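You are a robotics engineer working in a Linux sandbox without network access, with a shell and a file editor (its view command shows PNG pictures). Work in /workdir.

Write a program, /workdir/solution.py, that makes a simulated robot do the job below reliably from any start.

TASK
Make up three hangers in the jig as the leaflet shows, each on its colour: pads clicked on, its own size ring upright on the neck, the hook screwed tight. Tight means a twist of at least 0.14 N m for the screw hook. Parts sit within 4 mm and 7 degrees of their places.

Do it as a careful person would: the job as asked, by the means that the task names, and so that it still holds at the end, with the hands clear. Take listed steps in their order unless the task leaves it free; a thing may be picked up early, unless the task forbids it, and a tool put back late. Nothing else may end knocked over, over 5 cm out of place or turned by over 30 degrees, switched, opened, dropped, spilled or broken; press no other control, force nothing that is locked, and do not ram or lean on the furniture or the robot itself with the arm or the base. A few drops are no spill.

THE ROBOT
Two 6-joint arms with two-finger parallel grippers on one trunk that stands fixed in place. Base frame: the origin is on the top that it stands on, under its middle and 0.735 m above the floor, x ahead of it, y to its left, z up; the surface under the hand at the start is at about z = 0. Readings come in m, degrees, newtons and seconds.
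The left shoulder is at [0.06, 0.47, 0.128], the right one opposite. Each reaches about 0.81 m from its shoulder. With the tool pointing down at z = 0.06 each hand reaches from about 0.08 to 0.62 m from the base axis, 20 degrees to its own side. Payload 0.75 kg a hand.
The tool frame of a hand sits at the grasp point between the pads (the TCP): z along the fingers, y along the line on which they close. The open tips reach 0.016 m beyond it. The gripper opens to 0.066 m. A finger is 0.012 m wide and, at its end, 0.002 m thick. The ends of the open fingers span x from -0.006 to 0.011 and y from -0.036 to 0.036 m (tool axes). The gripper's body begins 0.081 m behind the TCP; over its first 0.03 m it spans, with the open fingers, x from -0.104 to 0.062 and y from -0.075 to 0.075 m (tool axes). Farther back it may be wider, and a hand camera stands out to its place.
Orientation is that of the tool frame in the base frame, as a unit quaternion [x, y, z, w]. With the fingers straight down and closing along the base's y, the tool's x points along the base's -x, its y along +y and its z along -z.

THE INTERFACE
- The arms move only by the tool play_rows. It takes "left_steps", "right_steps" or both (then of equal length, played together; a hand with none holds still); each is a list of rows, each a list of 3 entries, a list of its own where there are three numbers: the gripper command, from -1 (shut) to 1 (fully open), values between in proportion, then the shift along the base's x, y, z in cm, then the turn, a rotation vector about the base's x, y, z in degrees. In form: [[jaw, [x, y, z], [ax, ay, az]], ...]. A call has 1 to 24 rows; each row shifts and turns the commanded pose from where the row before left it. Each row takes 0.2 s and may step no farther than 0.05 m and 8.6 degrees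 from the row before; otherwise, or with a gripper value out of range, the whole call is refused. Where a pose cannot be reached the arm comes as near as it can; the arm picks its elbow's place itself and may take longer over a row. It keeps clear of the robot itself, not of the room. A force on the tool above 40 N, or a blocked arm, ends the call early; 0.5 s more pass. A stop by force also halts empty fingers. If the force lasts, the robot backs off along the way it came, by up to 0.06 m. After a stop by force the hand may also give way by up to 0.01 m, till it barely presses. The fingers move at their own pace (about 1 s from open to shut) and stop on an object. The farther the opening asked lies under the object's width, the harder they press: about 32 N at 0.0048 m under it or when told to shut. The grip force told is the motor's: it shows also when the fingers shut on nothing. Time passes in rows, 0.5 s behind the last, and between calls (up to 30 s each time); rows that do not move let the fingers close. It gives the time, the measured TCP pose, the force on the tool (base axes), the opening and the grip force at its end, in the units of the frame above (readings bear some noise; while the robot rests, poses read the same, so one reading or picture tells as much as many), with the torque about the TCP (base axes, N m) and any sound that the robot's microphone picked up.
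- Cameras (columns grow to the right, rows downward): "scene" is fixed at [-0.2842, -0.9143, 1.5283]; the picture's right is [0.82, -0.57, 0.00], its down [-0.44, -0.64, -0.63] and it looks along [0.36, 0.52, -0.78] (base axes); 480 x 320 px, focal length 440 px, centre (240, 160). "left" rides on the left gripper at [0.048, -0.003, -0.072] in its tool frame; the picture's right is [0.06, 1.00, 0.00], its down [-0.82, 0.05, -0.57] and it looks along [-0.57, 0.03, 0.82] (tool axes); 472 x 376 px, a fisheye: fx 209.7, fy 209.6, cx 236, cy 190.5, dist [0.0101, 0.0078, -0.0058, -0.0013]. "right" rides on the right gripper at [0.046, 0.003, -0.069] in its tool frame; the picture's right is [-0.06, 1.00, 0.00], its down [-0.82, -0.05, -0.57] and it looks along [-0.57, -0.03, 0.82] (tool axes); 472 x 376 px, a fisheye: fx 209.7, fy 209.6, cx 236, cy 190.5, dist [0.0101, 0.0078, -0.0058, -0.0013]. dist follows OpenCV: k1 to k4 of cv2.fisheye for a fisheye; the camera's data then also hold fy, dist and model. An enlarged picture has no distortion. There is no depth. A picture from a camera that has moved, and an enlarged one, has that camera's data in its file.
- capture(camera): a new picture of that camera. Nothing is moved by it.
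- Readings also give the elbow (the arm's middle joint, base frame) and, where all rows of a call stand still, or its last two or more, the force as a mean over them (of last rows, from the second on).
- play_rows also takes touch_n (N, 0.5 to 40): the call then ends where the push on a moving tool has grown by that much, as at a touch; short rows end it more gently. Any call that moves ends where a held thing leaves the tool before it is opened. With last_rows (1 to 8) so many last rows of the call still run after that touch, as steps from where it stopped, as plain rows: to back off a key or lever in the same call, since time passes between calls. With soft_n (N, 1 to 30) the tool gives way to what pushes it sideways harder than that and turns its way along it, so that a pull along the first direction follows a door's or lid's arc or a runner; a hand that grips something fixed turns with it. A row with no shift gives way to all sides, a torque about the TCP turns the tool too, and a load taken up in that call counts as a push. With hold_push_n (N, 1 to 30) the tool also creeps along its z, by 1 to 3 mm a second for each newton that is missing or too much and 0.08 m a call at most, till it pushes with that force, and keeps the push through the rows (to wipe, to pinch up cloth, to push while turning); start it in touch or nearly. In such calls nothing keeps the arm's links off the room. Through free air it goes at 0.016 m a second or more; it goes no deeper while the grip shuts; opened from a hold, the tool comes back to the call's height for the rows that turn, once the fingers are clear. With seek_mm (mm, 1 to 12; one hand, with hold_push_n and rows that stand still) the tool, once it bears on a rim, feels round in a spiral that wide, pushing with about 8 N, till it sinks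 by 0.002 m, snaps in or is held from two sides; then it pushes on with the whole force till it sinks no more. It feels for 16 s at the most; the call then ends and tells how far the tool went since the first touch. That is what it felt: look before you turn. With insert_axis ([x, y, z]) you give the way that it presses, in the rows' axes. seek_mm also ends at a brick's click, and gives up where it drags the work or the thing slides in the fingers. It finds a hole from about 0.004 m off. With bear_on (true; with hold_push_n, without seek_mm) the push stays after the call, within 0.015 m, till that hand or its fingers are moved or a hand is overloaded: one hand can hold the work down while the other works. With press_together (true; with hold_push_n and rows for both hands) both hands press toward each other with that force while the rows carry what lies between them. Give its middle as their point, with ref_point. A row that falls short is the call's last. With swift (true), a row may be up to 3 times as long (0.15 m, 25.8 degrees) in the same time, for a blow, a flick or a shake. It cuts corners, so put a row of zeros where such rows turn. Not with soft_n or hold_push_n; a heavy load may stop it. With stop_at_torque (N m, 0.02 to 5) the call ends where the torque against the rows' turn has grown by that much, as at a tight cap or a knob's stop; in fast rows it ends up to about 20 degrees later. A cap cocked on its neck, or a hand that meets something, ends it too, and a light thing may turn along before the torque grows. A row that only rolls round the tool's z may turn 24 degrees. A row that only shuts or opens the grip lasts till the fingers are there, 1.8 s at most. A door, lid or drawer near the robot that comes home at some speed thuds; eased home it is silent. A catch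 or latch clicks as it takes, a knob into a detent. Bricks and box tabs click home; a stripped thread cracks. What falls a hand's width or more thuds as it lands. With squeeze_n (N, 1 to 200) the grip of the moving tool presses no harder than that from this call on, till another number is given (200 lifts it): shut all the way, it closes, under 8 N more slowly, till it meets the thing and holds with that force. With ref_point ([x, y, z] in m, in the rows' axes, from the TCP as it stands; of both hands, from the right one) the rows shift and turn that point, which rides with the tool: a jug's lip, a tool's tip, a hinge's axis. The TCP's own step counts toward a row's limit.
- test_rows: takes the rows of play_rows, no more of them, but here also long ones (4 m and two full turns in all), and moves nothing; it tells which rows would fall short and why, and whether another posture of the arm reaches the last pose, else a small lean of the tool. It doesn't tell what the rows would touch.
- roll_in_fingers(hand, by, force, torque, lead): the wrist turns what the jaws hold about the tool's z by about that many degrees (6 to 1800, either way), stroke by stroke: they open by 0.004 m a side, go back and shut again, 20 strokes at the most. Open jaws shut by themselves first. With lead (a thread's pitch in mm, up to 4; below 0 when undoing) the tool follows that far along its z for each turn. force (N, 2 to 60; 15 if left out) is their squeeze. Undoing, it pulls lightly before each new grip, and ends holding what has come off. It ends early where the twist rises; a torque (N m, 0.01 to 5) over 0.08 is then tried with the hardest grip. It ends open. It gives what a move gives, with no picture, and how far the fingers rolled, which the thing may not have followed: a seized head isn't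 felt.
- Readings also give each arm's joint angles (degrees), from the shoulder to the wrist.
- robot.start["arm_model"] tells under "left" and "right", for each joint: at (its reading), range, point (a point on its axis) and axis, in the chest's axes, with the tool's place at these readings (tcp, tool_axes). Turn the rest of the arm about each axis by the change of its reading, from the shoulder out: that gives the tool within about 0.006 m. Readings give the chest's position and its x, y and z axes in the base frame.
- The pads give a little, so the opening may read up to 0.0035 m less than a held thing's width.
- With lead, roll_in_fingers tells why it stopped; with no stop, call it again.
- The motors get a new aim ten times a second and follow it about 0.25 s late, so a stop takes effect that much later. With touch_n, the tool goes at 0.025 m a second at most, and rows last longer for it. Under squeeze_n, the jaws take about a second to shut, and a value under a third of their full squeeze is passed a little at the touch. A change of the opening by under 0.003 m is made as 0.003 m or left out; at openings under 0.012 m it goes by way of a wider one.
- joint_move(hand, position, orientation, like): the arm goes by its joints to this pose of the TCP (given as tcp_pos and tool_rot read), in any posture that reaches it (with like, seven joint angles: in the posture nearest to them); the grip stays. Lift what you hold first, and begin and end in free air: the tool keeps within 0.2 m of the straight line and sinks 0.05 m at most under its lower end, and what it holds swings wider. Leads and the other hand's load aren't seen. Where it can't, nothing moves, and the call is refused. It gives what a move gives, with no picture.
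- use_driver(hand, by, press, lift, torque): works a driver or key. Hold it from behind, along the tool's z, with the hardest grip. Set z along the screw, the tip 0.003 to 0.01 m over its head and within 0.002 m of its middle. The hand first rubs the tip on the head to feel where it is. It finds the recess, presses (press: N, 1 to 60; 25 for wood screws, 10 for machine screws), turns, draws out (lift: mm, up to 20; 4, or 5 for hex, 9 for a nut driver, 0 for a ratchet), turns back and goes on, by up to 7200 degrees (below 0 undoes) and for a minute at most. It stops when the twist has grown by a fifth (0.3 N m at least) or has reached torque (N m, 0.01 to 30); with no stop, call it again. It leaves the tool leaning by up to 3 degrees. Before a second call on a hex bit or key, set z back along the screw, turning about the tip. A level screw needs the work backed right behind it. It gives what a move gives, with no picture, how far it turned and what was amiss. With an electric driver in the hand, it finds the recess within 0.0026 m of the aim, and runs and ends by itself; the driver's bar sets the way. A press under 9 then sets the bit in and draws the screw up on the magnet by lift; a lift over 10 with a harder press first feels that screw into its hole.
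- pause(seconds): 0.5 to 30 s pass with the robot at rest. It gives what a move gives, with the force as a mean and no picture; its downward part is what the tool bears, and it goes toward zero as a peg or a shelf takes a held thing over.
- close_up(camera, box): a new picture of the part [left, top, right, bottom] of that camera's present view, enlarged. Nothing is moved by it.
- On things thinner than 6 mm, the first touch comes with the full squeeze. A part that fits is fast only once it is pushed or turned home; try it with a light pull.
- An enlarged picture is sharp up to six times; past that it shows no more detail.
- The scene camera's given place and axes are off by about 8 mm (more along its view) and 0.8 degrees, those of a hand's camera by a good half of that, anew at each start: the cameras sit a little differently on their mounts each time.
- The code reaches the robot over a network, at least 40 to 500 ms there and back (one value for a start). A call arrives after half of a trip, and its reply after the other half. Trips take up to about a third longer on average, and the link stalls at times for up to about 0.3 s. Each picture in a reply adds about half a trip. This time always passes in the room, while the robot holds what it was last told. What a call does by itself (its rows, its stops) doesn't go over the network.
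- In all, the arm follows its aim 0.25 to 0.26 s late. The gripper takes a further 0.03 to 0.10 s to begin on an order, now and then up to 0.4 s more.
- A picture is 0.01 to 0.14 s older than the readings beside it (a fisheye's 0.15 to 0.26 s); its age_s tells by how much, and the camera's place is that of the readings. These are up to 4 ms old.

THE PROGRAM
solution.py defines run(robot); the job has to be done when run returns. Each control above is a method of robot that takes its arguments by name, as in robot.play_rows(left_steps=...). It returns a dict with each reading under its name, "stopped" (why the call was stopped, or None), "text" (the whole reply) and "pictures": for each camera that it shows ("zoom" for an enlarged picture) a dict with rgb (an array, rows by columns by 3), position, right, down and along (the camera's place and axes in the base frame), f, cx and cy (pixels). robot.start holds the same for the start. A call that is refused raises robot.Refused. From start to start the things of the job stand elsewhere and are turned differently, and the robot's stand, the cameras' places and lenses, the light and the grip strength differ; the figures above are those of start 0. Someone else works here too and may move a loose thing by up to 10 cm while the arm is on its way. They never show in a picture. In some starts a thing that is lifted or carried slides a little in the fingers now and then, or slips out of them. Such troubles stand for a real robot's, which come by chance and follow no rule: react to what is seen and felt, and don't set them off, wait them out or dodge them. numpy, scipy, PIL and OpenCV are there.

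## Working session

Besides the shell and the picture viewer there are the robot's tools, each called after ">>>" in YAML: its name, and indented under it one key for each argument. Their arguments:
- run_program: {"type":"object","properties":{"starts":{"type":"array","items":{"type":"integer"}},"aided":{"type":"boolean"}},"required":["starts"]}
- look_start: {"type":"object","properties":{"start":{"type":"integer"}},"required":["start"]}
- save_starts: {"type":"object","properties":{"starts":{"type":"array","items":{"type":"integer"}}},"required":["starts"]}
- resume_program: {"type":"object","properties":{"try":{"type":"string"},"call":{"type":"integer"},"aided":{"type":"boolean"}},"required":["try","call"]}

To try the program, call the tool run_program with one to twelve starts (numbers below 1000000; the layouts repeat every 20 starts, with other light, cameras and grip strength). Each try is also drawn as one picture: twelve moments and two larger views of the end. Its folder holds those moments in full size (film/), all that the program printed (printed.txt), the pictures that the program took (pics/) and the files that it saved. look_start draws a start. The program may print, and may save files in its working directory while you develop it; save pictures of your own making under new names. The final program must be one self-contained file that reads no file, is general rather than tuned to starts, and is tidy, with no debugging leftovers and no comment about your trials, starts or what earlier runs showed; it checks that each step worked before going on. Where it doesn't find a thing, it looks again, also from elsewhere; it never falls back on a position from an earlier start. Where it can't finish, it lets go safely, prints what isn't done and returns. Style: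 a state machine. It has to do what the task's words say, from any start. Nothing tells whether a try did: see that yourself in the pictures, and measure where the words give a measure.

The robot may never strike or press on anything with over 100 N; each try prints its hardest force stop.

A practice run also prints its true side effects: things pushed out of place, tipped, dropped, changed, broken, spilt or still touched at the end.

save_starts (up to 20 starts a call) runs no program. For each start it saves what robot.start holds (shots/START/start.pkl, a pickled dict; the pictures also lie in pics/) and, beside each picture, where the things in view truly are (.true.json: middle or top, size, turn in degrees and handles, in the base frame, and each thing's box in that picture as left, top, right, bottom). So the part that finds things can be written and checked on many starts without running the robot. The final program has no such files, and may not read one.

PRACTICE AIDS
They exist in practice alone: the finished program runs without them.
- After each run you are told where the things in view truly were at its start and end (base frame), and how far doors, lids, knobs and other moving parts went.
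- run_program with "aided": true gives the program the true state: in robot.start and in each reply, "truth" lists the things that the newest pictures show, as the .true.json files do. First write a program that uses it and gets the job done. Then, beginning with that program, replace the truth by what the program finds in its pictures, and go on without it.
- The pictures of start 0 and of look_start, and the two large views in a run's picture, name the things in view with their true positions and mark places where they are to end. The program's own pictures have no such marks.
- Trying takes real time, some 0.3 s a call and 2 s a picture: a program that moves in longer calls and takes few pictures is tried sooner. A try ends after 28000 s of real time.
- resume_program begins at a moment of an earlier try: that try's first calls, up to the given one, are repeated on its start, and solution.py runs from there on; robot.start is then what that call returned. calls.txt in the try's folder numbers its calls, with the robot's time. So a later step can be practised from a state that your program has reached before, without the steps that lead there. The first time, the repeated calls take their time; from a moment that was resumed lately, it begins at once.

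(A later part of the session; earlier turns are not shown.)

>>> run_program:
  starts: [110,111,112,113,114,115,116,117,118,119]

```text
start 110: the program ran to its end; ended at 1564 s after 1019 calls; force stops 0; side effects: none; picture: runs/078_start110/film.png
truly, at the start (base frame, m): yellow hanger middle [0.351, 0.39, 0.055], turned 178.0 degrees; yellow size ring middle [0.496, -0.308, 0.019], turned -71.0 degrees; red hanger middle [0.356, 0.515, 0.051], turned 156.0 degrees; red size ring middle [0.313, -0.221, 0.019], turned 145.0 degrees; blue hanger middle [0.37, 0.305, 0.055], turned 0.0 degrees; blue size ring middle [0.362, -0.252, 0.019], turned 89.0 degrees; screw hook middle [0.193, -0.22, 0.013], turned -118.0 degrees; shoulder pad middle [0.221, -0.347, 0.017], turned -24.0 degrees; shoulder pad middle [0.21, 0.055, 0.022], turned 8.0 degrees; screw hook middle [0.352, -0.335, 0.013], turned 6.0 degrees; shoulder pad middle [0.521, 0.006, 0.022], turned -71.0 degrees; shoulder pad middle [0.209, -0.038, 0.022], turned -144.0 degrees; screw hook middle [0.296, -0.128, 0.018], turned -51.0 degrees; shoulder pad middle [0.468, -0.103, 0.022], turned -163.0 degrees; shoulder pad middle [0.241, -0.143, 0.022], turned -87.0 degrees; hanger jig middle [0.37, 0.09, 0.027], turned -90.0 degrees
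truly, at the end (base frame, m): yellow hanger middle [0.291, 0.091, 0.075], turned 90.0 degrees; yellow size ring middle [0.291, 0.09, 0.111], turned 38.0 degrees; red hanger middle [0.371, 0.091, 0.075], turned 90.0 degrees; red size ring middle [0.371, 0.091, 0.111], turned -140.0 degrees; blue hanger middle [0.451, 0.09, 0.075], turned 90.0 degrees; blue size ring middle [0.451, 0.09, 0.111], turned -170.0 degrees; screw hook middle [0.291, 0.091, 0.15], turned 89.0 degrees; shoulder pad middle [0.29, -0.023, 0.059], turned 89.0 degrees; shoulder pad middle [0.451, 0.204, 0.059], turned 90.0 degrees; screw hook middle [0.451, 0.089, 0.15], turned 73.0 degrees; shoulder pad middle [0.291, 0.205, 0.059], turned 90.0 degrees; shoulder pad middle [0.371, 0.205, 0.059], turned 90.0 degrees; screw hook middle [0.371, 0.091, 0.15], turned 88.0 degrees; shoulder pad middle [0.37, -0.023, 0.059], turned -90.0 degrees; shoulder pad middle [0.45, -0.024, 0.059], turned 90.0 degrees; yellow rain smock middle [0.401, -0.585, 0.034], its own corners (two of the hem, then the upper outer ends) [[0.368, -0.594, 0.006], [0.352, -0.61, 0.007], [0.397, -0.695, 0.005], [0.321, -0.495, 0.005]], the middle of its top edge [0.539, -0.62, 0.005], 25% lying open
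All three hangers are made up.

start 111: the program ran to its end; ended at 2029 s after 1352 calls; force stops 0; side effects: none; picture: runs/078_start111/film.png
truly, at the start (base frame, m): yellow hanger middle [0.37, 0.367, 0.055], turned 0.0 degrees; yellow size ring middle [0.379, -0.248, 0.019], turned -3.0 degrees; red hanger middle [0.447, 0.495, 0.051], turned -145.0 degrees; red size ring middle [0.524, 0.03, 0.019], turned -143.0 degrees; blue hanger middle [0.37, 0.305, 0.055], turned 0.0 degrees; blue size ring middle [0.219, -0.044, 0.019], turned 127.0 degrees; screw hook middle [0.271, -0.282, 0.018], turned 160.0 degrees; shoulder pad middle [0.191, -0.118, 0.017], turned -27.0 degrees; shoulder pad middle [0.437, -0.314, 0.022], turned -63.0 degrees; screw hook middle [0.377, -0.13, 0.018], turned -120.0 degrees; shoulder pad middle [0.28, -0.342, 0.017], turned 149.0 degrees; shoulder pad middle [0.404, -0.199, 0.022], turned -164.0 degrees; screw hook middle [0.295, -0.215, 0.018], turned -153.0 degrees; shoulder pad middle [0.202, -0.189, 0.017], turned -78.0 degrees; shoulder pad middle [0.369, -0.326, 0.022], turned 140.0 degrees; hanger jig middle [0.37, 0.09, 0.027], turned -90.0 degrees
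truly, at the end (base frame, m): yellow hanger middle [0.291, 0.09, 0.075], turned -90.0 degrees; yellow size ring middle [0.29, 0.091, 0.111], turned -46.0 degrees; red hanger middle [0.371, 0.091, 0.075], turned 90.0 degrees; red size ring middle [0.371, 0.09, 0.111], turned -23.0 degrees; blue hanger middle [0.451, 0.091, 0.075], turned 90.0 degrees; blue size ring middle [0.451, 0.09, 0.111], turned 166.0 degrees; screw hook middle [0.291, 0.09, 0.15], turned -90.0 degrees; shoulder pad middle [0.291, 0.204, 0.059], turned -90.0 degrees; shoulder pad middle [0.452, 0.205, 0.059], turned -90.0 degrees; screw hook middle [0.451, 0.091, 0.15], turned 89.0 degrees; shoulder pad middle [0.29, -0.024, 0.059], turned -90.0 degrees; shoulder pad middle [0.45, -0.023, 0.059], turned -90.0 degrees; screw hook middle [0.371, 0.091, 0.15], turned 89.0 degrees; shoulder pad middle [0.37, -0.023, 0.059], turned 90.0 degrees; shoulder pad middle [0.371, 0.205, 0.059], turned -90.0 degrees; yellow rain smock middle [0.401, -0.585, 0.034], its own corners (two of the hem, then the upper outer ends) [[0.368, -0.594, 0.006], [0.352, -0.61, 0.007], [0.397, -0.695, 0.005], [0.321, -0.495, 0.005]], the middle of its top edge [0.539, -0.62, 0.005], 25% lying open
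carry: the arm did not get there: stopped in row 18 (right hand): the held thing left the tool; the commanded pose is now the measured one
check: the hook of the yellow hanger is not where it was put
grasp: the hook is not in the fingers
insert: the hook has tipped too far in the fingers
All three hangers are made up.

start 112: the program ran to its end; ended at 1861 s after 1053 calls; force stops 0; side effects: none; picture: runs/078_start112/film.png
truly, at the start (base frame, m): yellow hanger middle [0.37, 0.367, 0.055], turned 0.0 degrees; yellow size ring middle [0.215, -0.06, 0.019], turned -102.0 degrees; red hanger middle [0.377, 0.515, 0.051], turned 125.0 degrees; red size ring middle [0.412, -0.171, 0.019], turned 107.0 degrees; blue hanger middle [0.37, 0.305, 0.055], turned 0.0 degrees; blue size ring middle [0.404, -0.323, 0.019], turned 169.0 degrees; screw hook middle [0.205, -0.152, 0.016], turned -167.0 degrees; shoulder pad middle [0.27, -0.13, 0.022], turned 102.0 degrees; shoulder pad middle [0.323, -0.215, 0.022], turned 98.0 degrees; screw hook middle [0.345, -0.296, 0.018], turned -53.0 degrees; shoulder pad middle [0.428, -0.229, 0.022], turned -142.0 degrees; shoulder pad middle [0.188, 0.022, 0.017], turned -110.0 degrees; screw hook middle [0.547, -0.267, 0.012], turned -67.0 degrees; shoulder pad middle [0.227, -0.294, 0.022], turned -178.0 degrees; shoulder pad middle [0.477, -0.343, 0.017], turned 22.0 degrees; hanger jig middle [0.37, 0.09, 0.027], turned -90.0 degrees
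truly, at the end (base frame, m): yellow hanger middle [0.291, 0.091, 0.075], turned -90.0 degrees; yellow size ring middle [0.291, 0.09, 0.111], turned -43.0 degrees; red hanger middle [0.371, 0.091, 0.075], turned -90.0 degrees; red size ring middle [0.371, 0.09, 0.111], turned -143.0 degrees; blue hanger middle [0.451, 0.09, 0.075], turned 90.0 degrees; blue size ring middle [0.451, 0.091, 0.111], turned -67.0 degrees; screw hook middle [0.451, 0.09, 0.15], turned 89.0 degrees; shoulder pad middle [0.371, 0.205, 0.059], turned 90.0 degrees; shoulder pad middle [0.451, -0.024, 0.059], turned -90.0 degrees; screw hook middle [0.291, 0.091, 0.15], turned 78.0 degrees; shoulder pad middle [0.292, 0.205, 0.059], turned 90.0 degrees; shoulder pad middle [0.452, 0.204, 0.059], turned -90.0 degrees; screw hook middle [0.371, 0.091, 0.15], turned 82.0 degrees; shoulder pad middle [0.371, -0.023, 0.059], turned 90.0 degrees; shoulder pad middle [0.291, -0.023, 0.059], turned -90.0 degrees; yellow rain smock middle [0.401, -0.585, 0.034], its own corners (two of the hem, then the upper outer ends) [[0.368, -0.594, 0.006], [0.352, -0.61, 0.007], [0.397, -0.695, 0.005], [0.321, -0.494, 0.005]], the middle of its top edge [0.539, -0.62, 0.005], 25% lying open
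All three hangers are made up.

start 113: the program ran to its end; ended at 1589 s after 1055 calls; force stops 0; side effects: none; picture: runs/078_start113/film.png
truly, at the start (base frame, m): yellow hanger middle [0.37, 0.367, 0.055], turned 0.0 degrees; yellow size ring middle [0.215, -0.044, 0.019], turned 52.0 degrees; red hanger middle [0.459, 0.429, 0.053], turned -173.0 degrees; red size ring middle [0.354, -0.151, 0.019], turned -19.0 degrees; blue hanger middle [0.37, 0.305, 0.055], turned 0.0 degrees; blue size ring middle [0.216, 0.017, 0.019], turned -60.0 degrees; screw hook middle [0.443, -0.145, 0.018], turned -169.0 degrees; shoulder pad middle [0.222, 0.097, 0.022], turned 76.0 degrees; shoulder pad middle [0.247, -0.099, 0.022], turned 170.0 degrees; screw hook middle [0.244, -0.34, 0.011], turned 102.0 degrees; shoulder pad middle [0.495, -0.343, 0.018], turned 137.0 degrees; shoulder pad middle [0.193, -0.207, 0.017], turned -107.0 degrees; screw hook middle [0.541, -0.269, 0.012], turned -32.0 degrees; shoulder pad middle [0.296, -0.179, 0.022], turned 88.0 degrees; shoulder pad middle [0.318, -0.313, 0.022], turned 22.0 degrees; hanger jig middle [0.37, 0.09, 0.027], turned -90.0 degrees
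truly, at the end (base frame, m): yellow hanger middle [0.291, 0.09, 0.075], turned -90.0 degrees; yellow size ring middle [0.29, 0.089, 0.111], turned 87.0 degrees; red hanger middle [0.371, 0.091, 0.075], turned 90.0 degrees; red size ring middle [0.372, 0.091, 0.111], turned 98.0 degrees; blue hanger middle [0.451, 0.089, 0.075], turned 90.0 degrees; blue size ring middle [0.45, 0.09, 0.111], turned -81.0 degrees; screw hook middle [0.451, 0.089, 0.15], turned 87.0 degrees; shoulder pad middle [0.451, 0.203, 0.059], turned -90.0 degrees; shoulder pad middle [0.371, 0.205, 0.059], turned 90.0 degrees; screw hook middle [0.291, 0.09, 0.15], turned 88.0 degrees; shoulder pad middle [0.29, -0.024, 0.059], turned -91.0 degrees; shoulder pad middle [0.291, 0.204, 0.059], turned -90.0 degrees; screw hook middle [0.371, 0.091, 0.15], turned 89.0 degrees; shoulder pad middle [0.45, -0.025, 0.059], turned -90.0 degrees; shoulder pad middle [0.37, -0.023, 0.059], turned -90.0 degrees; yellow rain smock middle [0.401, -0.585, 0.034], its own corners (two of the hem, then the upper outer ends) [[0.368, -0.594, 0.006], [0.352, -0.61, 0.007], [0.397, -0.695, 0.005], [0.321, -0.494, 0.005]], the middle of its top edge [0.539, -0.62, 0.005], 25% lying open
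All three hangers are made up.

start 114: the program ran to its end; ended at 1668 s after 1050 calls; force stops 0; side effects: none; picture: runs/078_start114/film.png
truly, at the start (base frame, m): yellow hanger middle [0.372, 0.429, 0.051], turned 158.0 degrees; yellow size ring middle [0.547, -0.257, 0.013], turned -57.0 degrees; red hanger middle [0.432, 0.302, 0.055], turned -12.0 degrees; red size ring middle [0.214, -0.089, 0.019], turned 137.0 degrees; blue hanger middle [0.37, 0.205, 0.055], turned 0.0 degrees; blue size ring middle [0.449, -0.383, 0.019], turned 131.0 degrees; screw hook middle [0.292, -0.295, 0.018], turned -149.0 degrees; shoulder pad middle [0.195, -0.34, 0.018], turned 158.0 degrees; shoulder pad middle [0.386, -0.371, 0.022], turned 124.0 degrees; screw hook middle [0.47, -0.444, 0.013], turned 17.0 degrees; shoulder pad middle [0.346, -0.439, 0.017], turned -13.0 degrees; shoulder pad middle [0.196, -0.259, 0.019], turned -134.0 degrees; screw hook middle [0.507, -0.329, 0.017], turned 49.0 degrees; shoulder pad middle [0.233, -0.418, 0.022], turned -3.0 degrees; shoulder pad middle [0.199, -0.178, 0.017], turned -81.0 degrees; hanger jig middle [0.37, -0.01, 0.027], turned -90.0 degrees
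truly, at the end (base frame, m): yellow hanger middle [0.291, -0.008, 0.075], turned 90.0 degrees; yellow size ring middle [0.29, -0.008, 0.111], turned -100.0 degrees; red hanger middle [0.371, -0.008, 0.075], turned 90.0 degrees; red size ring middle [0.37, -0.009, 0.111], turned 83.0 degrees; blue hanger middle [0.451, -0.009, 0.075], turned 90.0 degrees; blue size ring middle [0.45, -0.008, 0.111], turned 75.0 degrees; screw hook middle [0.451, -0.009, 0.15], turned 95.0 degrees; shoulder pad middle [0.37, -0.122, 0.059], turned 89.0 degrees; shoulder pad middle [0.451, 0.105, 0.059], turned -90.0 degrees; screw hook middle [0.371, -0.009, 0.15], turned 88.0 degrees; shoulder pad middle [0.29, -0.122, 0.059], turned 90.0 degrees; shoulder pad middle [0.371, 0.106, 0.059], turned 90.0 degrees; screw hook middle [0.291, -0.008, 0.15], turned 90.0 degrees; shoulder pad middle [0.291, 0.106, 0.059], turned -90.0 degrees; shoulder pad middle [0.45, -0.123, 0.059], turned 90.0 degrees; yellow rain smock middle [0.401, -0.685, 0.034], its own corners (two of the hem, then the upper outer ends) [[0.368, -0.694, 0.006], [0.352, -0.71, 0.007], [0.397, -0.795, 0.005], [0.321, -0.595, 0.005]], the middle of its top edge [0.539, -0.72, 0.005], 25% lying open
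All three hangers are made up.

start 115: the program ran to its end; ended at 1495 s after 998 calls; force stops 0; side effects: none; picture: runs/078_start115/film.png
truly, at the start (base frame, m): yellow hanger middle [0.37, 0.267, 0.055], turned 0.0 degrees; yellow size ring middle [0.544, -0.257, 0.014], turned -134.0 degrees; red hanger middle [0.37, 0.329, 0.055], turned 0.0 degrees; red size ring middle [0.511, -0.064, 0.019], turned -35.0 degrees; blue hanger middle [0.316, 0.175, 0.055], turned -6.0 degrees; blue size ring middle [0.355, -0.457, 0.008], turned -109.0 degrees; screw hook middle [0.254, -0.324, 0.018], turned -75.0 degrees; shoulder pad middle [0.255, -0.22, 0.022], turned -90.0 degrees; shoulder pad middle [0.211, -0.104, 0.022], turned 104.0 degrees; screw hook middle [0.485, -0.293, 0.056], turned -55.0 degrees; shoulder pad middle [0.195, -0.282, 0.017], turned -123.0 degrees; shoulder pad middle [0.45, -0.374, 0.022], turned 89.0 degrees; screw hook middle [0.322, -0.21, 0.018], turned 146.0 degrees; shoulder pad middle [0.25, -0.417, 0.022], turned 76.0 degrees; shoulder pad middle [0.365, -0.366, 0.022], turned -15.0 degrees; hanger jig middle [0.37, -0.01, 0.027], turned -90.0 degrees
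truly, at the end (base frame, m): yellow hanger middle [0.29, -0.01, 0.075], turned -90.0 degrees; yellow size ring middle [0.29, -0.009, 0.111], turned -121.0 degrees; red hanger middle [0.37, -0.009, 0.075], turned 90.0 degrees; red size ring middle [0.37, -0.01, 0.111], turned -36.0 degrees; blue hanger middle [0.45, -0.009, 0.075], turned -90.0 degrees; blue size ring middle [0.449, -0.009, 0.111], turned 44.0 degrees; screw hook middle [0.37, -0.009, 0.15], turned 86.0 degrees; shoulder pad middle [0.291, 0.104, 0.059], turned 90.0 degrees; shoulder pad middle [0.451, 0.105, 0.059], turned 90.0 degrees; screw hook middle [0.45, -0.009, 0.15], turned -85.0 degrees; shoulder pad middle [0.37, -0.123, 0.059], turned -91.0 degrees; shoulder pad middle [0.29, -0.124, 0.059], turned 90.0 degrees; screw hook middle [0.29, -0.01, 0.15], turned 89.0 degrees; shoulder pad middle [0.45, -0.123, 0.059], turned -90.0 degrees; shoulder pad middle [0.371, 0.105, 0.059], turned -90.0 degrees; yellow rain smock middle [0.401, -0.685, 0.034], its own corners (two of the hem, then the upper outer ends) [[0.368, -0.694, 0.006], [0.352, -0.71, 0.007], [0.397, -0.795, 0.005], [0.321, -0.595, 0.005]], the middle of its top edge [0.539, -0.72, 0.005], 25% lying open
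All three hangers are made up.

start 116: the program ran to its end; ended at 1677 s after 1117 calls; force stops 0; side effects: none; picture: runs/078_start116/film.png
truly, at the start (base frame, m): yellow hanger middle [0.441, 0.26, 0.055], turned 180.0 degrees; yellow size ring middle [0.391, -0.386, 0.019], turned -37.0 degrees; red hanger middle [0.336, 0.354, 0.055], turned 178.0 degrees; red size ring middle [0.225, -0.186, 0.019], turned 55.0 degrees; blue hanger middle [0.37, 0.205, 0.055], turned 0.0 degrees; blue size ring middle [0.546, -0.44, 0.008], turned -26.0 degrees; screw hook middle [0.517, -0.16, 0.016], turned 110.0 degrees; shoulder pad middle [0.196, -0.133, 0.019], turned -166.0 degrees; shoulder pad middle [0.259, -0.31, 0.022], turned -72.0 degrees; screw hook middle [0.522, -0.279, 0.016], turned 149.0 degrees; shoulder pad middle [0.425, -0.279, 0.022], turned 101.0 degrees; shoulder pad middle [0.193, -0.251, 0.017], turned -67.0 degrees; screw hook middle [0.322, -0.205, 0.018], turned 53.0 degrees; shoulder pad middle [0.215, -0.444, 0.017], turned -93.0 degrees; shoulder pad middle [0.292, -0.438, 0.019], turned -128.0 degrees; hanger jig middle [0.37, -0.01, 0.027], turned -90.0 degrees
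truly, at the end (base frame, m): yellow hanger middle [0.291, -0.009, 0.075], turned 90.0 degrees; yellow size ring middle [0.29, -0.009, 0.111], turned 146.0 degrees; red hanger middle [0.371, -0.008, 0.075], turned -90.0 degrees; red size ring middle [0.371, -0.009, 0.111], turned -66.0 degrees; blue hanger middle [0.451, -0.008, 0.075], turned -90.0 degrees; blue size ring middle [0.45, -0.008, 0.111], turned 80.0 degrees; screw hook middle [0.291, -0.009, 0.15], turned 90.0 degrees; shoulder pad middle [0.371, 0.106, 0.059], turned 90.0 degrees; shoulder pad middle [0.45, -0.122, 0.059], turned 90.0 degrees; screw hook middle [0.371, -0.008, 0.15], turned 89.0 degrees; shoulder pad middle [0.451, 0.106, 0.059], turned -90.0 degrees; shoulder pad middle [0.37, -0.122, 0.059], turned 90.0 degrees; screw hook middle [0.451, -0.008, 0.15], turned 68.0 degrees; shoulder pad middle [0.29, -0.123, 0.059], turned 90.0 degrees; shoulder pad middle [0.291, 0.105, 0.059], turned 90.0 degrees; yellow rain smock middle [0.401, -0.685, 0.034], its own corners (two of the hem, then the upper outer ends) [[0.368, -0.694, 0.006], [0.352, -0.71, 0.007], [0.397, -0.795, 0.005], [0.321, -0.595, 0.005]], the middle of its top edge [0.539, -0.72, 0.005], 25% lying open
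All three hangers are made up.

start 117: the program ran to its end; ended at 1725 s after 1138 calls; force stops 0; side effects: none; picture: runs/078_start117/film.png
truly, at the start (base frame, m): yellow hanger middle [0.37, 0.367, 0.055], turned 0.0 degrees; yellow size ring middle [0.308, -0.327, 0.019], turned 132.0 degrees; red hanger middle [0.37, 0.429, 0.055], turned 0.0 degrees; red size ring middle [0.525, 0.129, 0.019], turned 83.0 degrees; blue hanger middle [0.37, 0.305, 0.055], turned 0.0 degrees; blue size ring middle [0.207, -0.101, 0.019], turned 165.0 degrees; screw hook middle [0.187, 0.038, 0.012], turned 149.0 degrees; shoulder pad middle [0.267, -0.214, 0.022], turned 89.0 degrees; shoulder pad middle [0.48, -0.328, 0.022], turned 64.0 degrees; screw hook middle [0.406, -0.146, 0.018], turned -101.0 degrees; shoulder pad middle [0.478, -0.162, 0.022], turned 77.0 degrees; shoulder pad middle [0.197, -0.334, 0.017], turned -162.0 degrees; screw hook middle [0.197, -0.271, 0.011], turned 171.0 degrees; shoulder pad middle [0.327, -0.207, 0.022], turned 141.0 degrees; shoulder pad middle [0.39, -0.31, 0.022], turned -127.0 degrees; hanger jig middle [0.37, 0.09, 0.027], turned -90.0 degrees
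truly, at the end (base frame, m): yellow hanger middle [0.291, 0.089, 0.075], turned -90.0 degrees; yellow size ring middle [0.291, 0.089, 0.111], turned -78.0 degrees; red hanger middle [0.371, 0.09, 0.075], turned 90.0 degrees; red size ring middle [0.371, 0.089, 0.111], turned -135.0 degrees; blue hanger middle [0.451, 0.091, 0.075], turned 90.0 degrees; blue size ring middle [0.451, 0.091, 0.111], turned -149.0 degrees; screw hook middle [0.451, 0.091, 0.15], turned 90.0 degrees; shoulder pad middle [0.451, -0.023, 0.059], turned -90.0 degrees; shoulder pad middle [0.452, 0.205, 0.059], turned 90.0 degrees; screw hook middle [0.371, 0.09, 0.15], turned 84.0 degrees; shoulder pad middle [0.371, -0.024, 0.059], turned 90.0 degrees; shoulder pad middle [0.291, -0.025, 0.059], turned 89.0 degrees; screw hook middle [0.291, 0.089, 0.15], turned 90.0 degrees; shoulder pad middle [0.372, 0.204, 0.059], turned -90.0 degrees; shoulder pad middle [0.291, 0.203, 0.059], turned -90.0 degrees; yellow rain smock middle [0.401, -0.585, 0.034], its own corners (two of the hem, then the upper outer ends) [[0.368, -0.594, 0.006], [0.352, -0.61, 0.007], [0.397, -0.695, 0.005], [0.321, -0.495, 0.005]], the middle of its top edge [0.539, -0.62, 0.005], 25% lying open
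All three hangers are made up.

start 118: the program ran to its end; ended at 1568 s after 1027 calls; force stops 0; side effects: none; picture: runs/078_start118/film.png
truly, at the start (base frame, m): yellow hanger middle [0.384, 0.415, 0.051], turned 171.0 degrees; yellow size ring middle [0.377, -0.334, 0.019], turned 104.0 degrees; red hanger middle [0.37, 0.329, 0.055], turned 0.0 degrees; red size ring middle [0.378, -0.236, 0.019], turned -94.0 degrees; blue hanger middle [0.35, 0.206, 0.055], turned 168.0 degrees; blue size ring middle [0.192, -0.226, 0.012], turned -26.0 degrees; screw hook middle [0.545, -0.298, 0.012], turned -45.0 degrees; shoulder pad middle [0.209, -0.013, 0.022], turned 130.0 degrees; shoulder pad middle [0.262, -0.445, 0.017], turned 157.0 degrees; screw hook middle [0.508, -0.438, 0.01], turned 122.0 degrees; shoulder pad middle [0.306, -0.367, 0.022], turned 46.0 degrees; shoulder pad middle [0.211, -0.287, 0.022], turned -16.0 degrees; screw hook middle [0.405, -0.432, 0.013], turned -35.0 degrees; shoulder pad middle [0.263, -0.221, 0.022], turned 111.0 degrees; shoulder pad middle [0.199, -0.375, 0.02], turned 23.0 degrees; hanger jig middle [0.37, -0.01, 0.027], turned -90.0 degrees
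truly, at the end (base frame, m): yellow hanger middle [0.291, -0.01, 0.075], turned 90.0 degrees; yellow size ring middle [0.29, -0.011, 0.111], turned -96.0 degrees; red hanger middle [0.371, -0.009, 0.075], turned 90.0 degrees; red size ring middle [0.37, -0.009, 0.111], turned 30.0 degrees; blue hanger middle [0.451, -0.011, 0.075], turned -90.0 degrees; blue size ring middle [0.45, -0.011, 0.111], turned -152.0 degrees; screw hook middle [0.291, -0.01, 0.15], turned 90.0 degrees; shoulder pad middle [0.451, 0.103, 0.059], turned 90.0 degrees; shoulder pad middle [0.29, -0.124, 0.059], turned 89.0 degrees; screw hook middle [0.371, -0.009, 0.15], turned 89.0 degrees; shoulder pad middle [0.45, -0.125, 0.059], turned -90.0 degrees; shoulder pad middle [0.291, 0.104, 0.059], turned -90.0 degrees; screw hook middle [0.451, -0.011, 0.15], turned 90.0 degrees; shoulder pad middle [0.371, 0.105, 0.059], turned -90.0 degrees; shoulder pad middle [0.37, -0.123, 0.059], turned -91.0 degrees; yellow rain smock middle [0.401, -0.685, 0.034], its own corners (two of the hem, then the upper outer ends) [[0.368, -0.694, 0.006], [0.352, -0.71, 0.007], [0.397, -0.795, 0.005], [0.321, -0.594, 0.005]], the middle of its top edge [0.539, -0.72, 0.005], 25% lying open
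grasp: the hanger is not in the fingers
All three hangers are made up.

start 119: the program ran to its end; ended at 2038 s after 1270 calls; force stops 0; side effects: none; picture: runs/078_start119/film.png
truly, at the start (base frame, m): yellow hanger middle [0.37, 0.367, 0.055], turned 0.0 degrees; yellow size ring middle [0.373, -0.108, 0.019], turned -40.0 degrees; red hanger middle [0.399, 0.483, 0.055], turned 5.0 degrees; red size ring middle [0.485, -0.238, 0.019], turned -25.0 degrees; blue hanger middle [0.37, 0.305, 0.055], turned 0.0 degrees; blue size ring middle [0.545, -0.302, 0.013], turned 151.0 degrees; screw hook middle [0.292, -0.102, 0.018], turned 92.0 degrees; shoulder pad middle [0.357, -0.34, 0.017], turned 2.0 degrees; shoulder pad middle [0.194, -0.105, 0.018], turned 144.0 degrees; screw hook middle [0.194, -0.214, 0.012], turned 63.0 degrees; shoulder pad middle [0.423, -0.32, 0.022], turned 78.0 degrees; shoulder pad middle [0.217, -0.34, 0.017], turned 140.0 degrees; screw hook middle [0.471, -0.184, 0.018], turned 36.0 degrees; shoulder pad middle [0.222, -0.036, 0.022], turned 175.0 degrees; shoulder pad middle [0.337, -0.208, 0.022], turned -113.0 degrees; hanger jig middle [0.37, 0.09, 0.027], turned -90.0 degrees
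truly, at the end (base frame, m): yellow hanger middle [0.291, 0.091, 0.075], turned -90.0 degrees; yellow size ring middle [0.29, 0.091, 0.111], turned -91.0 degrees; red hanger middle [0.371, 0.091, 0.075], turned 90.0 degrees; red size ring middle [0.371, 0.092, 0.111], turned -26.0 degrees; blue hanger middle [0.451, 0.089, 0.075], turned -90.0 degrees; blue size ring middle [0.451, 0.09, 0.111], turned -146.0 degrees; screw hook middle [0.451, 0.089, 0.15], turned 87.0 degrees; shoulder pad middle [0.371, -0.023, 0.059], turned 90.0 degrees; shoulder pad middle [0.451, -0.025, 0.059], turned 90.0 degrees; screw hook middle [0.371, 0.091, 0.15], turned 89.0 degrees; shoulder pad middle [0.371, 0.205, 0.059], turned -90.0 degrees; shoulder pad middle [0.291, -0.023, 0.059], turned 89.0 degrees; screw hook middle [0.291, 0.091, 0.15], turned 85.0 degrees; shoulder pad middle [0.452, 0.203, 0.059], turned 90.0 degrees; shoulder pad middle [0.292, 0.205, 0.059], turned 90.0 degrees; yellow rain smock middle [0.401, -0.585, 0.034], its own corners (two of the hem, then the upper outer ends) [[0.368, -0.594, 0.006], [0.352, -0.61, 0.007], [0.397, -0.695, 0.005], [0.321, -0.494, 0.005]], the middle of its top edge [0.539, -0.62, 0.005], 25% lying open
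grasp: the hanger is not in the fingers
carry: the arm did not get there: stopped in row 5 (left hand): the held thing left the tool; the commanded pose is now the measured one
carry: the grip does not suit the goal
All three hangers are made up.
```

```bash
cd /workdir && cat > dev/hooks.py <<'E'
import sys,re
for run in sys.argv[1:]:
    L=[l.split() for l in open(f'/workdir/runs/{run}/calls.txt') if l[0].isdigit()]
    code={'play_rows':'p','joint_move':'j','capture':'c','close_up':'z'}
    s=''.join(code.get(l[3],'?') for l in L)
    for m in re.finditer(r'(?:p{6,}j){4,}',s):
        a=m.start(); k=s.rfind('czppz',0,a)
        print(run,'screw from',a+1,'dip ends at call',k+4,s[k:a+8],[l[1] for l in L[k+2:k+9]])
E
python3 dev/hooks.py 078_start110 078_start112 078_start116
```

```text
078_start110 screw from 633 dip ends at call 622 czppzpppczjpjcppppppjp ['747.5', '749.5', '749.6', '751.5', '752.7', '754.1', '754.2']
078_start110 screw from 771 dip ends at call 756 czppzpppczjppjjpjcppppppjp ['1017.8', '1019.8', '1019.9', '1022.1', '1023.3', '1024.7', '1024.9']
078_start110 screw from 903 dip ends at call 889 czppzppczjppjjpjcppppppjp ['1294.6', '1296.6', '1296.7', '1298.3', '1299.7', '1299.8', '1300.3']
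078_start112 screw from 636 dip ends at call 621 czppzpppczjppjjpjcppppppjp ['897.2', '899.4', '899.7', '902.0', '903.4', '905.0', '905.3']
078_start112 screw from 768 dip ends at call 753 czppzpppczjppjjpjcppppppjp ['1199.5', '1201.7', '1202.0', '1204.5', '1206.8', '1208.4', '1208.8']
078_start112 screw from 940 dip ends at call 928 czppzpppczjppjcppppppjp ['1570.5', '1572.7', '1573.0', '1575.2', '1576.7', '1578.3', '1578.6']
078_start116 screw from 621 dip ends at call 610 czppzpppczjpjcppppppjp ['744.1', '746.1', '746.1', '748.3', '749.4', '750.8', '750.9']
078_start116 screw from 853 dip ends at call 842 czppzpppczjpjcppppppjp ['1136.4', '1138.3', '1138.4', '1140.5', '1141.7', '1143.1', '1143.1']
078_start116 screw from 996 dip ends at call 985 czppzpppczjpjcppppppjp ['1414.1', '1416.1', '1416.2', '1418.3', '1419.5', '1420.8', '1420.9']
```

```bash
cd /workdir && cat > dev/probe2.sh <<'G'
cat > /workdir/solution.py <<E
import numpy as np
from scipy.spatial.transform import Rotation as R
def run(robot):
    f=open('out.txt','w')
    side='right' if robot.start['right_grip_width']<0.022 else 'left'
    def show(t,r):
        th=robot.capture(camera='scene').get('truth',[]); th=th['things'] if isinstance(th,dict) else th
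        print(t,side,r[side+'_tcp_pos'],r[side+'_ft_force'],r[side+'_wrist_torque'],r[side+'_grip_width'],[(x['name'],x['centre'],x['yaw'],x['tilt']) for x in th if x['name'].endswith((' hook',' hanger')) and abs(x['centre'][0]-$1)<.02 and x['centre'][2]>.06],file=f,flush=True)
    jaw=2*0.0129/0.066-1
    z=[jaw,[0,0,0],[0,0,0]]
    play=lambda rows,**k:robot.play_rows(**{side+'_steps':rows},**k)
    r=play([z]); show('start',r)
    for k in range(2): show('up',play([[jaw,[0,0,.3],[0,0,0]]]*4+[z]))
E
G
bash dev/probe2.sh 0.45
```

```text
(no output)
```

>>> resume_program:
  try: "078_start110"
  call: 624
  aided: true

```text
start 110: the program ran to its end; ended at 756 s after 6 calls; force stops 0; side effects: hanger red hook is still touched; picture: runs/079_start110/film.png
truly, at the start (base frame, m): yellow hanger middle [0.351, 0.39, 0.055], turned 178.0 degrees; yellow size ring middle [0.496, -0.308, 0.019], turned -71.0 degrees; red hanger middle [0.356, 0.515, 0.051], turned 156.0 degrees; red size ring middle [0.313, -0.221, 0.019], turned 145.0 degrees; blue hanger middle [0.37, 0.305, 0.055], turned 0.0 degrees; blue size ring middle [0.362, -0.252, 0.019], turned 89.0 degrees; screw hook middle [0.193, -0.22, 0.013], turned -118.0 degrees; shoulder pad middle [0.221, -0.347, 0.017], turned -24.0 degrees; shoulder pad middle [0.21, 0.055, 0.022], turned 8.0 degrees; screw hook middle [0.352, -0.335, 0.013], turned 6.0 degrees; shoulder pad middle [0.521, 0.006, 0.022], turned -71.0 degrees; shoulder pad middle [0.209, -0.038, 0.022], turned -144.0 degrees; screw hook middle [0.296, -0.128, 0.018], turned -51.0 degrees; shoulder pad middle [0.468, -0.103, 0.022], turned -163.0 degrees; shoulder pad middle [0.241, -0.143, 0.022], turned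 -87.0 degrees; hanger jig middle [0.37, 0.09, 0.027], turned -90.0 degrees
truly, at the end (base frame, m): yellow hanger middle [0.291, 0.09, 0.075], turned 90.0 degrees; yellow size ring middle [0.292, 0.09, 0.111], turned 38.0 degrees; red hanger middle [0.371, 0.091, 0.075], turned 90.0 degrees; red size ring middle [0.371, 0.092, 0.111], turned -140.0 degrees; blue hanger middle [0.451, 0.091, 0.075], turned 90.0 degrees; blue size ring middle [0.451, 0.092, 0.111], turned -166.0 degrees; screw hook middle [0.193, -0.219, 0.013], turned -118.0 degrees; shoulder pad middle [0.291, -0.024, 0.059], turned 90.0 degrees; shoulder pad middle [0.451, 0.205, 0.059], turned 90.0 degrees; screw hook middle [0.452, 0.091, 0.158], turned 73.0 degrees; shoulder pad middle [0.291, 0.204, 0.059], turned 90.0 degrees; shoulder pad middle [0.371, 0.205, 0.059], turned 90.0 degrees; screw hook middle [0.294, -0.126, 0.018], turned -52.0 degrees; shoulder pad middle [0.371, -0.023, 0.059], turned -90.0 degrees; shoulder pad middle [0.451, -0.023, 0.059], turned 90.0 degrees; hanger jig middle [0.371, 0.09, 0.027], turned -90.0 degrees
```

>>> resume_program:
  try: "078_start116"
  call: 612
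  aided: true

```text
start 116: the program ran to its end; ended at 753 s after 6 calls; force stops 0; side effects: hanger blue hook is still touched; picture: runs/080_start116/film.png
truly, at the start (base frame, m): yellow hanger middle [0.441, 0.26, 0.055], turned 180.0 degrees; yellow size ring middle [0.391, -0.386, 0.019], turned -37.0 degrees; red hanger middle [0.336, 0.354, 0.055], turned 178.0 degrees; red size ring middle [0.225, -0.186, 0.019], turned 55.0 degrees; blue hanger middle [0.37, 0.205, 0.055], turned 0.0 degrees; blue size ring middle [0.546, -0.44, 0.008], turned -26.0 degrees; screw hook middle [0.517, -0.16, 0.016], turned 110.0 degrees; shoulder pad middle [0.196, -0.133, 0.019], turned -166.0 degrees; shoulder pad middle [0.259, -0.31, 0.022], turned -72.0 degrees; screw hook middle [0.522, -0.279, 0.016], turned 149.0 degrees; shoulder pad middle [0.425, -0.279, 0.022], turned 101.0 degrees; shoulder pad middle [0.193, -0.251, 0.017], turned -67.0 degrees; screw hook middle [0.322, -0.205, 0.018], turned 53.0 degrees; shoulder pad middle [0.215, -0.444, 0.017], turned -93.0 degrees; shoulder pad middle [0.292, -0.438, 0.019], turned -128.0 degrees; hanger jig middle [0.37, -0.01, 0.027], turned -90.0 degrees
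truly, at the end (base frame, m): yellow hanger middle [0.291, -0.009, 0.075], turned 90.0 degrees; yellow size ring middle [0.292, -0.009, 0.111], turned 143.0 degrees; red hanger middle [0.371, -0.01, 0.075], turned -90.0 degrees; red size ring middle [0.371, -0.009, 0.111], turned -64.0 degrees; blue hanger middle [0.449, -0.01, 0.082], turned -90.0 degrees; blue size ring middle [0.448, -0.009, 0.117], turned 81.0 degrees; screw hook middle [0.517, -0.16, 0.016], turned 110.0 degrees; shoulder pad middle [0.371, 0.104, 0.059], turned 90.0 degrees; shoulder pad middle [0.449, -0.124, 0.067], turned 90.0 degrees; screw hook middle [0.522, -0.279, 0.016], turned 148.0 degrees; shoulder pad middle [0.45, 0.104, 0.064], turned -90.0 degrees; shoulder pad middle [0.371, -0.124, 0.059], turned 90.0 degrees; screw hook middle [0.446, -0.009, 0.162], turned 74.0 degrees; shoulder pad middle [0.291, 0.105, 0.059], turned 90.0 degrees; hanger jig middle [0.371, -0.01, 0.027], turned -90.0 degrees; black work board middle [0.37, -0.01, 0.013], turned -90.0 degrees
```

```bash
cd /workdir && cat runs/079*/out.txt runs/080*/out.txt; bash dev/probe2.sh 0.29
```

```text
start left [0.4383, 0.0804, 0.1363] [1.5, -2.4, 6.9] [0.09, -0.06, 0.15] 0.0181 [('blue hanger', [0.453, 0.091, 0.075], 90.0, 3), ('screw hook', [0.457, 0.091, 0.157], 74.0, 1)]
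up left [0.4344, 0.0808, 0.1369] [0.6, -1.5, 1.6] [-0.07, -0.08, -0.16] 0.0181 [('blue hanger', [0.451, 0.091, 0.075], 90.0, 1), ('screw hook', [0.453, 0.091, 0.157], 73.0, 1)]
up left [0.4339, 0.0817, 0.1377] [0.7, -1.0, -4.5] [-0.06, -0.03, -0.12] 0.0181 [('blue hanger', [0.451, 0.091, 0.075], 90.0, 0), ('screw hook', [0.452, 0.091, 0.158], 73.0, 2)]
start right [0.4395, -0.0103, 0.137] [-2.2, -7.4, 3.9] [0.04, -0.11, 0.15] 0.0182 [('blue hanger', [0.45, -0.009, 0.075], -90.0, 1), ('screw hook', [0.449, -0.009, 0.156], 75.0, 1)]
up right [0.4376, -0.0109, 0.1382] [-3.0, -6.9, -1.6] [0.07, -0.05, 0.13] 0.0182 [('blue hanger', [0.449, -0.01, 0.076], -90.0, 2), ('screw hook', [0.446, -0.01, 0.157], 74.0, 2)]
up right [0.4377, -0.0105, 0.1438] [-2.5, -4.7, -3.3] [0.07, -0.03, 0.16] 0.0182 [('blue hanger', [0.449, -0.01, 0.082], -90.0, 2), ('screw hook', [0.446, -0.009, 0.162], 74.0, 2)]
```

>>> resume_program:
  try: "078_start112"
  call: 930
  aided: true

```text
start 112: the program ran to its end; ended at 1581 s after 6 calls; force stops 0; side effects: hanger red hook is still touched; picture: runs/081_start112/film.png
truly, at the start (base frame, m): yellow hanger middle [0.37, 0.367, 0.055], turned 0.0 degrees; yellow size ring middle [0.215, -0.06, 0.019], turned -102.0 degrees; red hanger middle [0.377, 0.515, 0.051], turned 125.0 degrees; red size ring middle [0.412, -0.171, 0.019], turned 107.0 degrees; blue hanger middle [0.37, 0.305, 0.055], turned 0.0 degrees; blue size ring middle [0.404, -0.323, 0.019], turned 169.0 degrees; screw hook middle [0.205, -0.152, 0.016], turned -167.0 degrees; shoulder pad middle [0.27, -0.13, 0.022], turned 102.0 degrees; shoulder pad middle [0.323, -0.215, 0.022], turned 98.0 degrees; screw hook middle [0.345, -0.296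, 0.018], turned -53.0 degrees; shoulder pad middle [0.428, -0.229, 0.022], turned -142.0 degrees; shoulder pad middle [0.188, 0.022, 0.017], turned -110.0 degrees; screw hook middle [0.547, -0.267, 0.012], turned -67.0 degrees; shoulder pad middle [0.227, -0.294, 0.022], turned -178.0 degrees; shoulder pad middle [0.477, -0.343, 0.017], turned 22.0 degrees; hanger jig middle [0.37, 0.09, 0.027], turned -90.0 degrees
truly, at the end (base frame, m): yellow hanger middle [0.291, 0.091, 0.075], turned -90.0 degrees; yellow size ring middle [0.292, 0.091, 0.111], turned -43.0 degrees; red hanger middle [0.371, 0.091, 0.075], turned -90.0 degrees; red size ring middle [0.371, 0.09, 0.111], turned -143.0 degrees; blue hanger middle [0.451, 0.09, 0.075], turned 90.0 degrees; blue size ring middle [0.451, 0.091, 0.111], turned -67.0 degrees; screw hook middle [0.451, 0.09, 0.15], turned 89.0 degrees; shoulder pad middle [0.371, 0.205, 0.059], turned 90.0 degrees; shoulder pad middle [0.451, -0.024, 0.059], turned -90.0 degrees; screw hook middle [0.291, 0.093, 0.165], turned 76.0 degrees; shoulder pad middle [0.291, 0.205, 0.059], turned 90.0 degrees; shoulder pad middle [0.451, 0.204, 0.059], turned -90.0 degrees; screw hook middle [0.371, 0.091, 0.15], turned 82.0 degrees; shoulder pad middle [0.371, -0.023, 0.059], turned 90.0 degrees; shoulder pad middle [0.291, -0.023, 0.059], turned -90.0 degrees; hanger jig middle [0.371, 0.09, 0.027], turned -90.0 degrees
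```

```bash
cd /workdir && cat runs/081*/out.txt
```

```text
start left [0.2723, 0.0814, 0.1281] [-1.1, -1.0, 4.8] [0.05, -0.21, 0.2] 0.0181 [('yellow hanger', [0.292, 0.091, 0.075], -90.0, 1), ('screw hook', [0.293, 0.091, 0.157], 76.0, 1)]
up left [0.2707, 0.0824, 0.1292] [-0.7, -4.5, -4.0] [-0.01, -0.16, 0.03] 0.0181 [('yellow hanger', [0.291, 0.091, 0.075], -90.0, 0), ('screw hook', [0.292, 0.091, 0.158], 76.0, 1)]
up left [0.2701, 0.084, 0.1369] [-0.4, -1.1, -4.4] [0.01, -0.14, 0.01] 0.0181 [('yellow hanger', [0.291, 0.091, 0.075], -90.0, 0), ('screw hook', [0.291, 0.093, 0.165], 76.0, 2)]
```

```bash
cd /workdir && cat > dev/probe3.sh <<'G'
# probe3.sh X PRESS_MM : from the end of a dip: press, turn in 13 degrees, turn back 22, report the yaw at the thread's start
cat > /workdir/solution.py <<E
import numpy as np
from scipy.spatial.transform import Rotation as R
def run(robot):
    f=open('out.txt','w')
    side='right' if robot.start['right_grip_width']<0.022 else 'left'
    def show(t,r):
        th=robot.capture(camera='scene').get('truth',[]); th=th['things'] if isinstance(th,dict) else th
        print(t,side,r[side+'_tcp_pos'],r[side+'_ft_force'],r[side+'_grip_width'],[(x['centre'],x['yaw'],x['tilt']) for x in th if x['name'].endswith((' hook',' hanger')) and abs(x['centre'][0]-$1)<.02 and x['centre'][2]>.06],file=f,flush=True)
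    jaw=2*0.0129/0.066-1
    z=[jaw,[0,0,0],[0,0,0]]
    play=lambda rows,**k:robot.play_rows(**{side+'_steps':rows},**k)
    r=play([z]); show('start',r)
    r=play([[jaw,[0,0,-$2/20],[0,0,0]]]*2+[z]); show('press',r)
    for name,step,n in (('in',-2.6,5),('back',4,6)):
        tip=R.from_quat(r[side+'_tool_rot']).apply([0.0035,0,0.011])
        r=play([[jaw,[0,0,0],[0,0,step]]]*n+[z],ref_point=tip.tolist()); show(name,r)
E
G
bash dev/probe3.sh 0.29 6
```

```text
(no output)
```

>>> resume_program:
  try: "078_start112"
  call: 929
  aided: true

```text
start 112: the program ran to its end; ended at 1582 s after 8 calls; force stops 0; side effects: hanger yellow ring is still touched; hanger red hook is still touched; picture: runs/082_start112/film.png
truly, at the start (base frame, m): yellow hanger middle [0.37, 0.367, 0.055], turned 0.0 degrees; yellow size ring middle [0.215, -0.06, 0.019], turned -102.0 degrees; red hanger middle [0.377, 0.515, 0.051], turned 125.0 degrees; red size ring middle [0.412, -0.171, 0.019], turned 107.0 degrees; blue hanger middle [0.37, 0.305, 0.055], turned 0.0 degrees; blue size ring middle [0.404, -0.323, 0.019], turned 169.0 degrees; screw hook middle [0.205, -0.152, 0.016], turned -167.0 degrees; shoulder pad middle [0.27, -0.13, 0.022], turned 102.0 degrees; shoulder pad middle [0.323, -0.215, 0.022], turned 98.0 degrees; screw hook middle [0.345, -0.296, 0.018], turned -53.0 degrees; shoulder pad middle [0.428, -0.229, 0.022], turned -142.0 degrees; shoulder pad middle [0.188, 0.022, 0.017], turned -110.0 degrees; screw hook middle [0.547, -0.267, 0.012], turned -67.0 degrees; shoulder pad middle [0.227, -0.294, 0.022], turned -178.0 degrees; shoulder pad middle [0.477, -0.343, 0.017], turned 22.0 degrees; hanger jig middle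 [0.37, 0.09, 0.027], turned -90.0 degrees
truly, at the end (base frame, m): yellow hanger middle [0.291, 0.091, 0.075], turned -90.0 degrees; yellow size ring middle [0.291, 0.09, 0.11], turned -35.0 degrees; red hanger middle [0.371, 0.091, 0.075], turned -90.0 degrees; red size ring middle [0.371, 0.09, 0.111], turned -143.0 degrees; blue hanger middle [0.451, 0.09, 0.075], turned 90.0 degrees; blue size ring middle [0.451, 0.09, 0.111], turned -67.0 degrees; screw hook middle [0.451, 0.09, 0.15], turned 89.0 degrees; shoulder pad middle [0.371, 0.205, 0.059], turned 90.0 degrees; shoulder pad middle [0.451, -0.024, 0.059], turned -90.0 degrees; screw hook middle [0.291, 0.091, 0.157], turned 99.0 degrees; shoulder pad middle [0.291, 0.205, 0.059], turned 90.0 degrees; shoulder pad middle [0.451, 0.204, 0.059], turned -90.0 degrees; screw hook middle [0.371, 0.091, 0.15], turned 82.0 degrees; shoulder pad middle [0.371, -0.023, 0.059], turned 90.0 degrees; shoulder pad middle [0.291, -0.023, 0.059], turned -90.0 degrees; hanger jig middle [0.371, 0.09, 0.027], turned -90.0 degrees
```

```bash
cd /workdir && cat $(ls -d runs/*_start112 | tail -1)/out.txt; bash dev/probe3.sh 0.45 6
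```

```text
start left [0.2715, 0.0786, 0.13] [-0.4, 0.3, 6.4] 0.0181 [([0.291, 0.091, 0.075], -90.0, 0), ([0.291, 0.091, 0.157], 89.0, 1)]
press left [0.2723, 0.0784, 0.1297] [-2.1, 6.1, 15.0] 0.0181 [([0.291, 0.091, 0.075], -90.0, 0), ([0.292, 0.091, 0.157], 89.0, 0)]
in left [0.2723, 0.0809, 0.128] [-0.9, 0.5, 10.9] 0.0181 [([0.292, 0.091, 0.075], -90.0, 1), ([0.293, 0.09, 0.157], 76.0, 1)]
back left [0.2742, 0.0765, 0.1299] [0.4, 5.8, 13.2] 0.0182 [([0.291, 0.091, 0.075], -90.0, 0), ([0.291, 0.091, 0.157], 99.0, 1)]
```

>>> resume_program:
  try: "078_start110"
  call: 623
  aided: true

```text
start 110: the program ran to its end; ended at 756 s after 8 calls; force stops 0; side effects: hanger red hook is still touched; hanger blue ring is still touched; picture: runs/083_start110/film.png
truly, at the start (base frame, m): yellow hanger middle [0.351, 0.39, 0.055], turned 178.0 degrees; yellow size ring middle [0.496, -0.308, 0.019], turned -71.0 degrees; red hanger middle [0.356, 0.515, 0.051], turned 156.0 degrees; red size ring middle [0.313, -0.221, 0.019], turned 145.0 degrees; blue hanger middle [0.37, 0.305, 0.055], turned 0.0 degrees; blue size ring middle [0.362, -0.252, 0.019], turned 89.0 degrees; screw hook middle [0.193, -0.22, 0.013], turned -118.0 degrees; shoulder pad middle [0.221, -0.347, 0.017], turned -24.0 degrees; shoulder pad middle [0.21, 0.055, 0.022], turned 8.0 degrees; screw hook middle [0.352, -0.335, 0.013], turned 6.0 degrees; shoulder pad middle [0.521, 0.006, 0.022], turned -71.0 degrees; shoulder pad middle [0.209, -0.038, 0.022], turned -144.0 degrees; screw hook middle [0.296, -0.128, 0.018], turned -51.0 degrees; shoulder pad middle [0.468, -0.103, 0.022], turned -163.0 degrees; shoulder pad middle [0.241, -0.143, 0.022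], turned -87.0 degrees; hanger jig middle [0.37, 0.09, 0.027], turned -90.0 degrees
truly, at the end (base frame, m): yellow hanger middle [0.291, 0.09, 0.075], turned 90.0 degrees; red hanger middle [0.371, 0.091, 0.075], turned 90.0 degrees; red size ring middle [0.371, 0.092, 0.111], turned -140.0 degrees; blue hanger middle [0.451, 0.091, 0.075], turned 90.0 degrees; blue size ring middle [0.452, 0.091, 0.111], turned -166.0 degrees; screw hook middle [0.193, -0.219, 0.013], turned -118.0 degrees; shoulder pad middle [0.291, -0.024, 0.059], turned 90.0 degrees; shoulder pad middle [0.451, 0.205, 0.059], turned 90.0 degrees; screw hook middle [0.453, 0.091, 0.157], turned 96.0 degrees; shoulder pad middle [0.291, 0.204, 0.059], turned 90.0 degrees; shoulder pad middle [0.371, 0.205, 0.059], turned 90.0 degrees; screw hook middle [0.294, -0.126, 0.018], turned -52.0 degrees; shoulder pad middle [0.371, -0.023, 0.059], turned -90.0 degrees; shoulder pad middle [0.451, -0.023, 0.059], turned 90.0 degrees; hanger jig middle [0.371, 0.09, 0.027], turned -90.0 degrees; black work board middle [0.37, 0.09, 0.013], turned -90.0 degrees
```

>>> resume_program:
  try: "078_start116"
  call: 611
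  aided: true

```text
start 116: the program ran to its end; ended at 752 s after 8 calls; force stops 0; side effects: hanger blue hook is still touched; picture: runs/084_start116/film.png
truly, at the start (base frame, m): yellow hanger middle [0.441, 0.26, 0.055], turned 180.0 degrees; yellow size ring middle [0.391, -0.386, 0.019], turned -37.0 degrees; red hanger middle [0.336, 0.354, 0.055], turned 178.0 degrees; red size ring middle [0.225, -0.186, 0.019], turned 55.0 degrees; blue hanger middle [0.37, 0.205, 0.055], turned 0.0 degrees; blue size ring middle [0.546, -0.44, 0.008], turned -26.0 degrees; screw hook middle [0.517, -0.16, 0.016], turned 110.0 degrees; shoulder pad middle [0.196, -0.133, 0.019], turned -166.0 degrees; shoulder pad middle [0.259, -0.31, 0.022], turned -72.0 degrees; screw hook middle [0.522, -0.279, 0.016], turned 149.0 degrees; shoulder pad middle [0.425, -0.279, 0.022], turned 101.0 degrees; shoulder pad middle [0.193, -0.251, 0.017], turned -67.0 degrees; screw hook middle [0.322, -0.205, 0.018], turned 53.0 degrees; shoulder pad middle [0.215, -0.444, 0.017], turned -93.0 degrees; shoulder pad middle [0.292, -0.438, 0.019], turned -128.0 degrees; hanger jig middle [0.37, -0.01, 0.027], turned -90.0 degrees
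truly, at the end (base frame, m): yellow hanger middle [0.291, -0.009, 0.075], turned 90.0 degrees; yellow size ring middle [0.292, -0.009, 0.111], turned 143.0 degrees; red hanger middle [0.371, -0.01, 0.075], turned -90.0 degrees; red size ring middle [0.371, -0.009, 0.111], turned -64.0 degrees; blue hanger middle [0.452, -0.009, 0.075], turned -90.0 degrees; blue size ring middle [0.455, -0.008, 0.111], turned 81.0 degrees; screw hook middle [0.517, -0.16, 0.016], turned 110.0 degrees; shoulder pad middle [0.371, 0.104, 0.059], turned 90.0 degrees; shoulder pad middle [0.452, -0.123, 0.059], turned 90.0 degrees; screw hook middle [0.522, -0.279, 0.016], turned 148.0 degrees; shoulder pad middle [0.452, 0.105, 0.059], turned -90.0 degrees; shoulder pad middle [0.371, -0.124, 0.059], turned 90.0 degrees; screw hook middle [0.456, -0.009, 0.156], turned 97.0 degrees; shoulder pad middle [0.291, -0.123, 0.059], turned 90.0 degrees; shoulder pad middle [0.291, 0.105, 0.059], turned 90.0 degrees; hanger jig middle [0.371, -0.01, 0.027], turned -90.0 degrees
```

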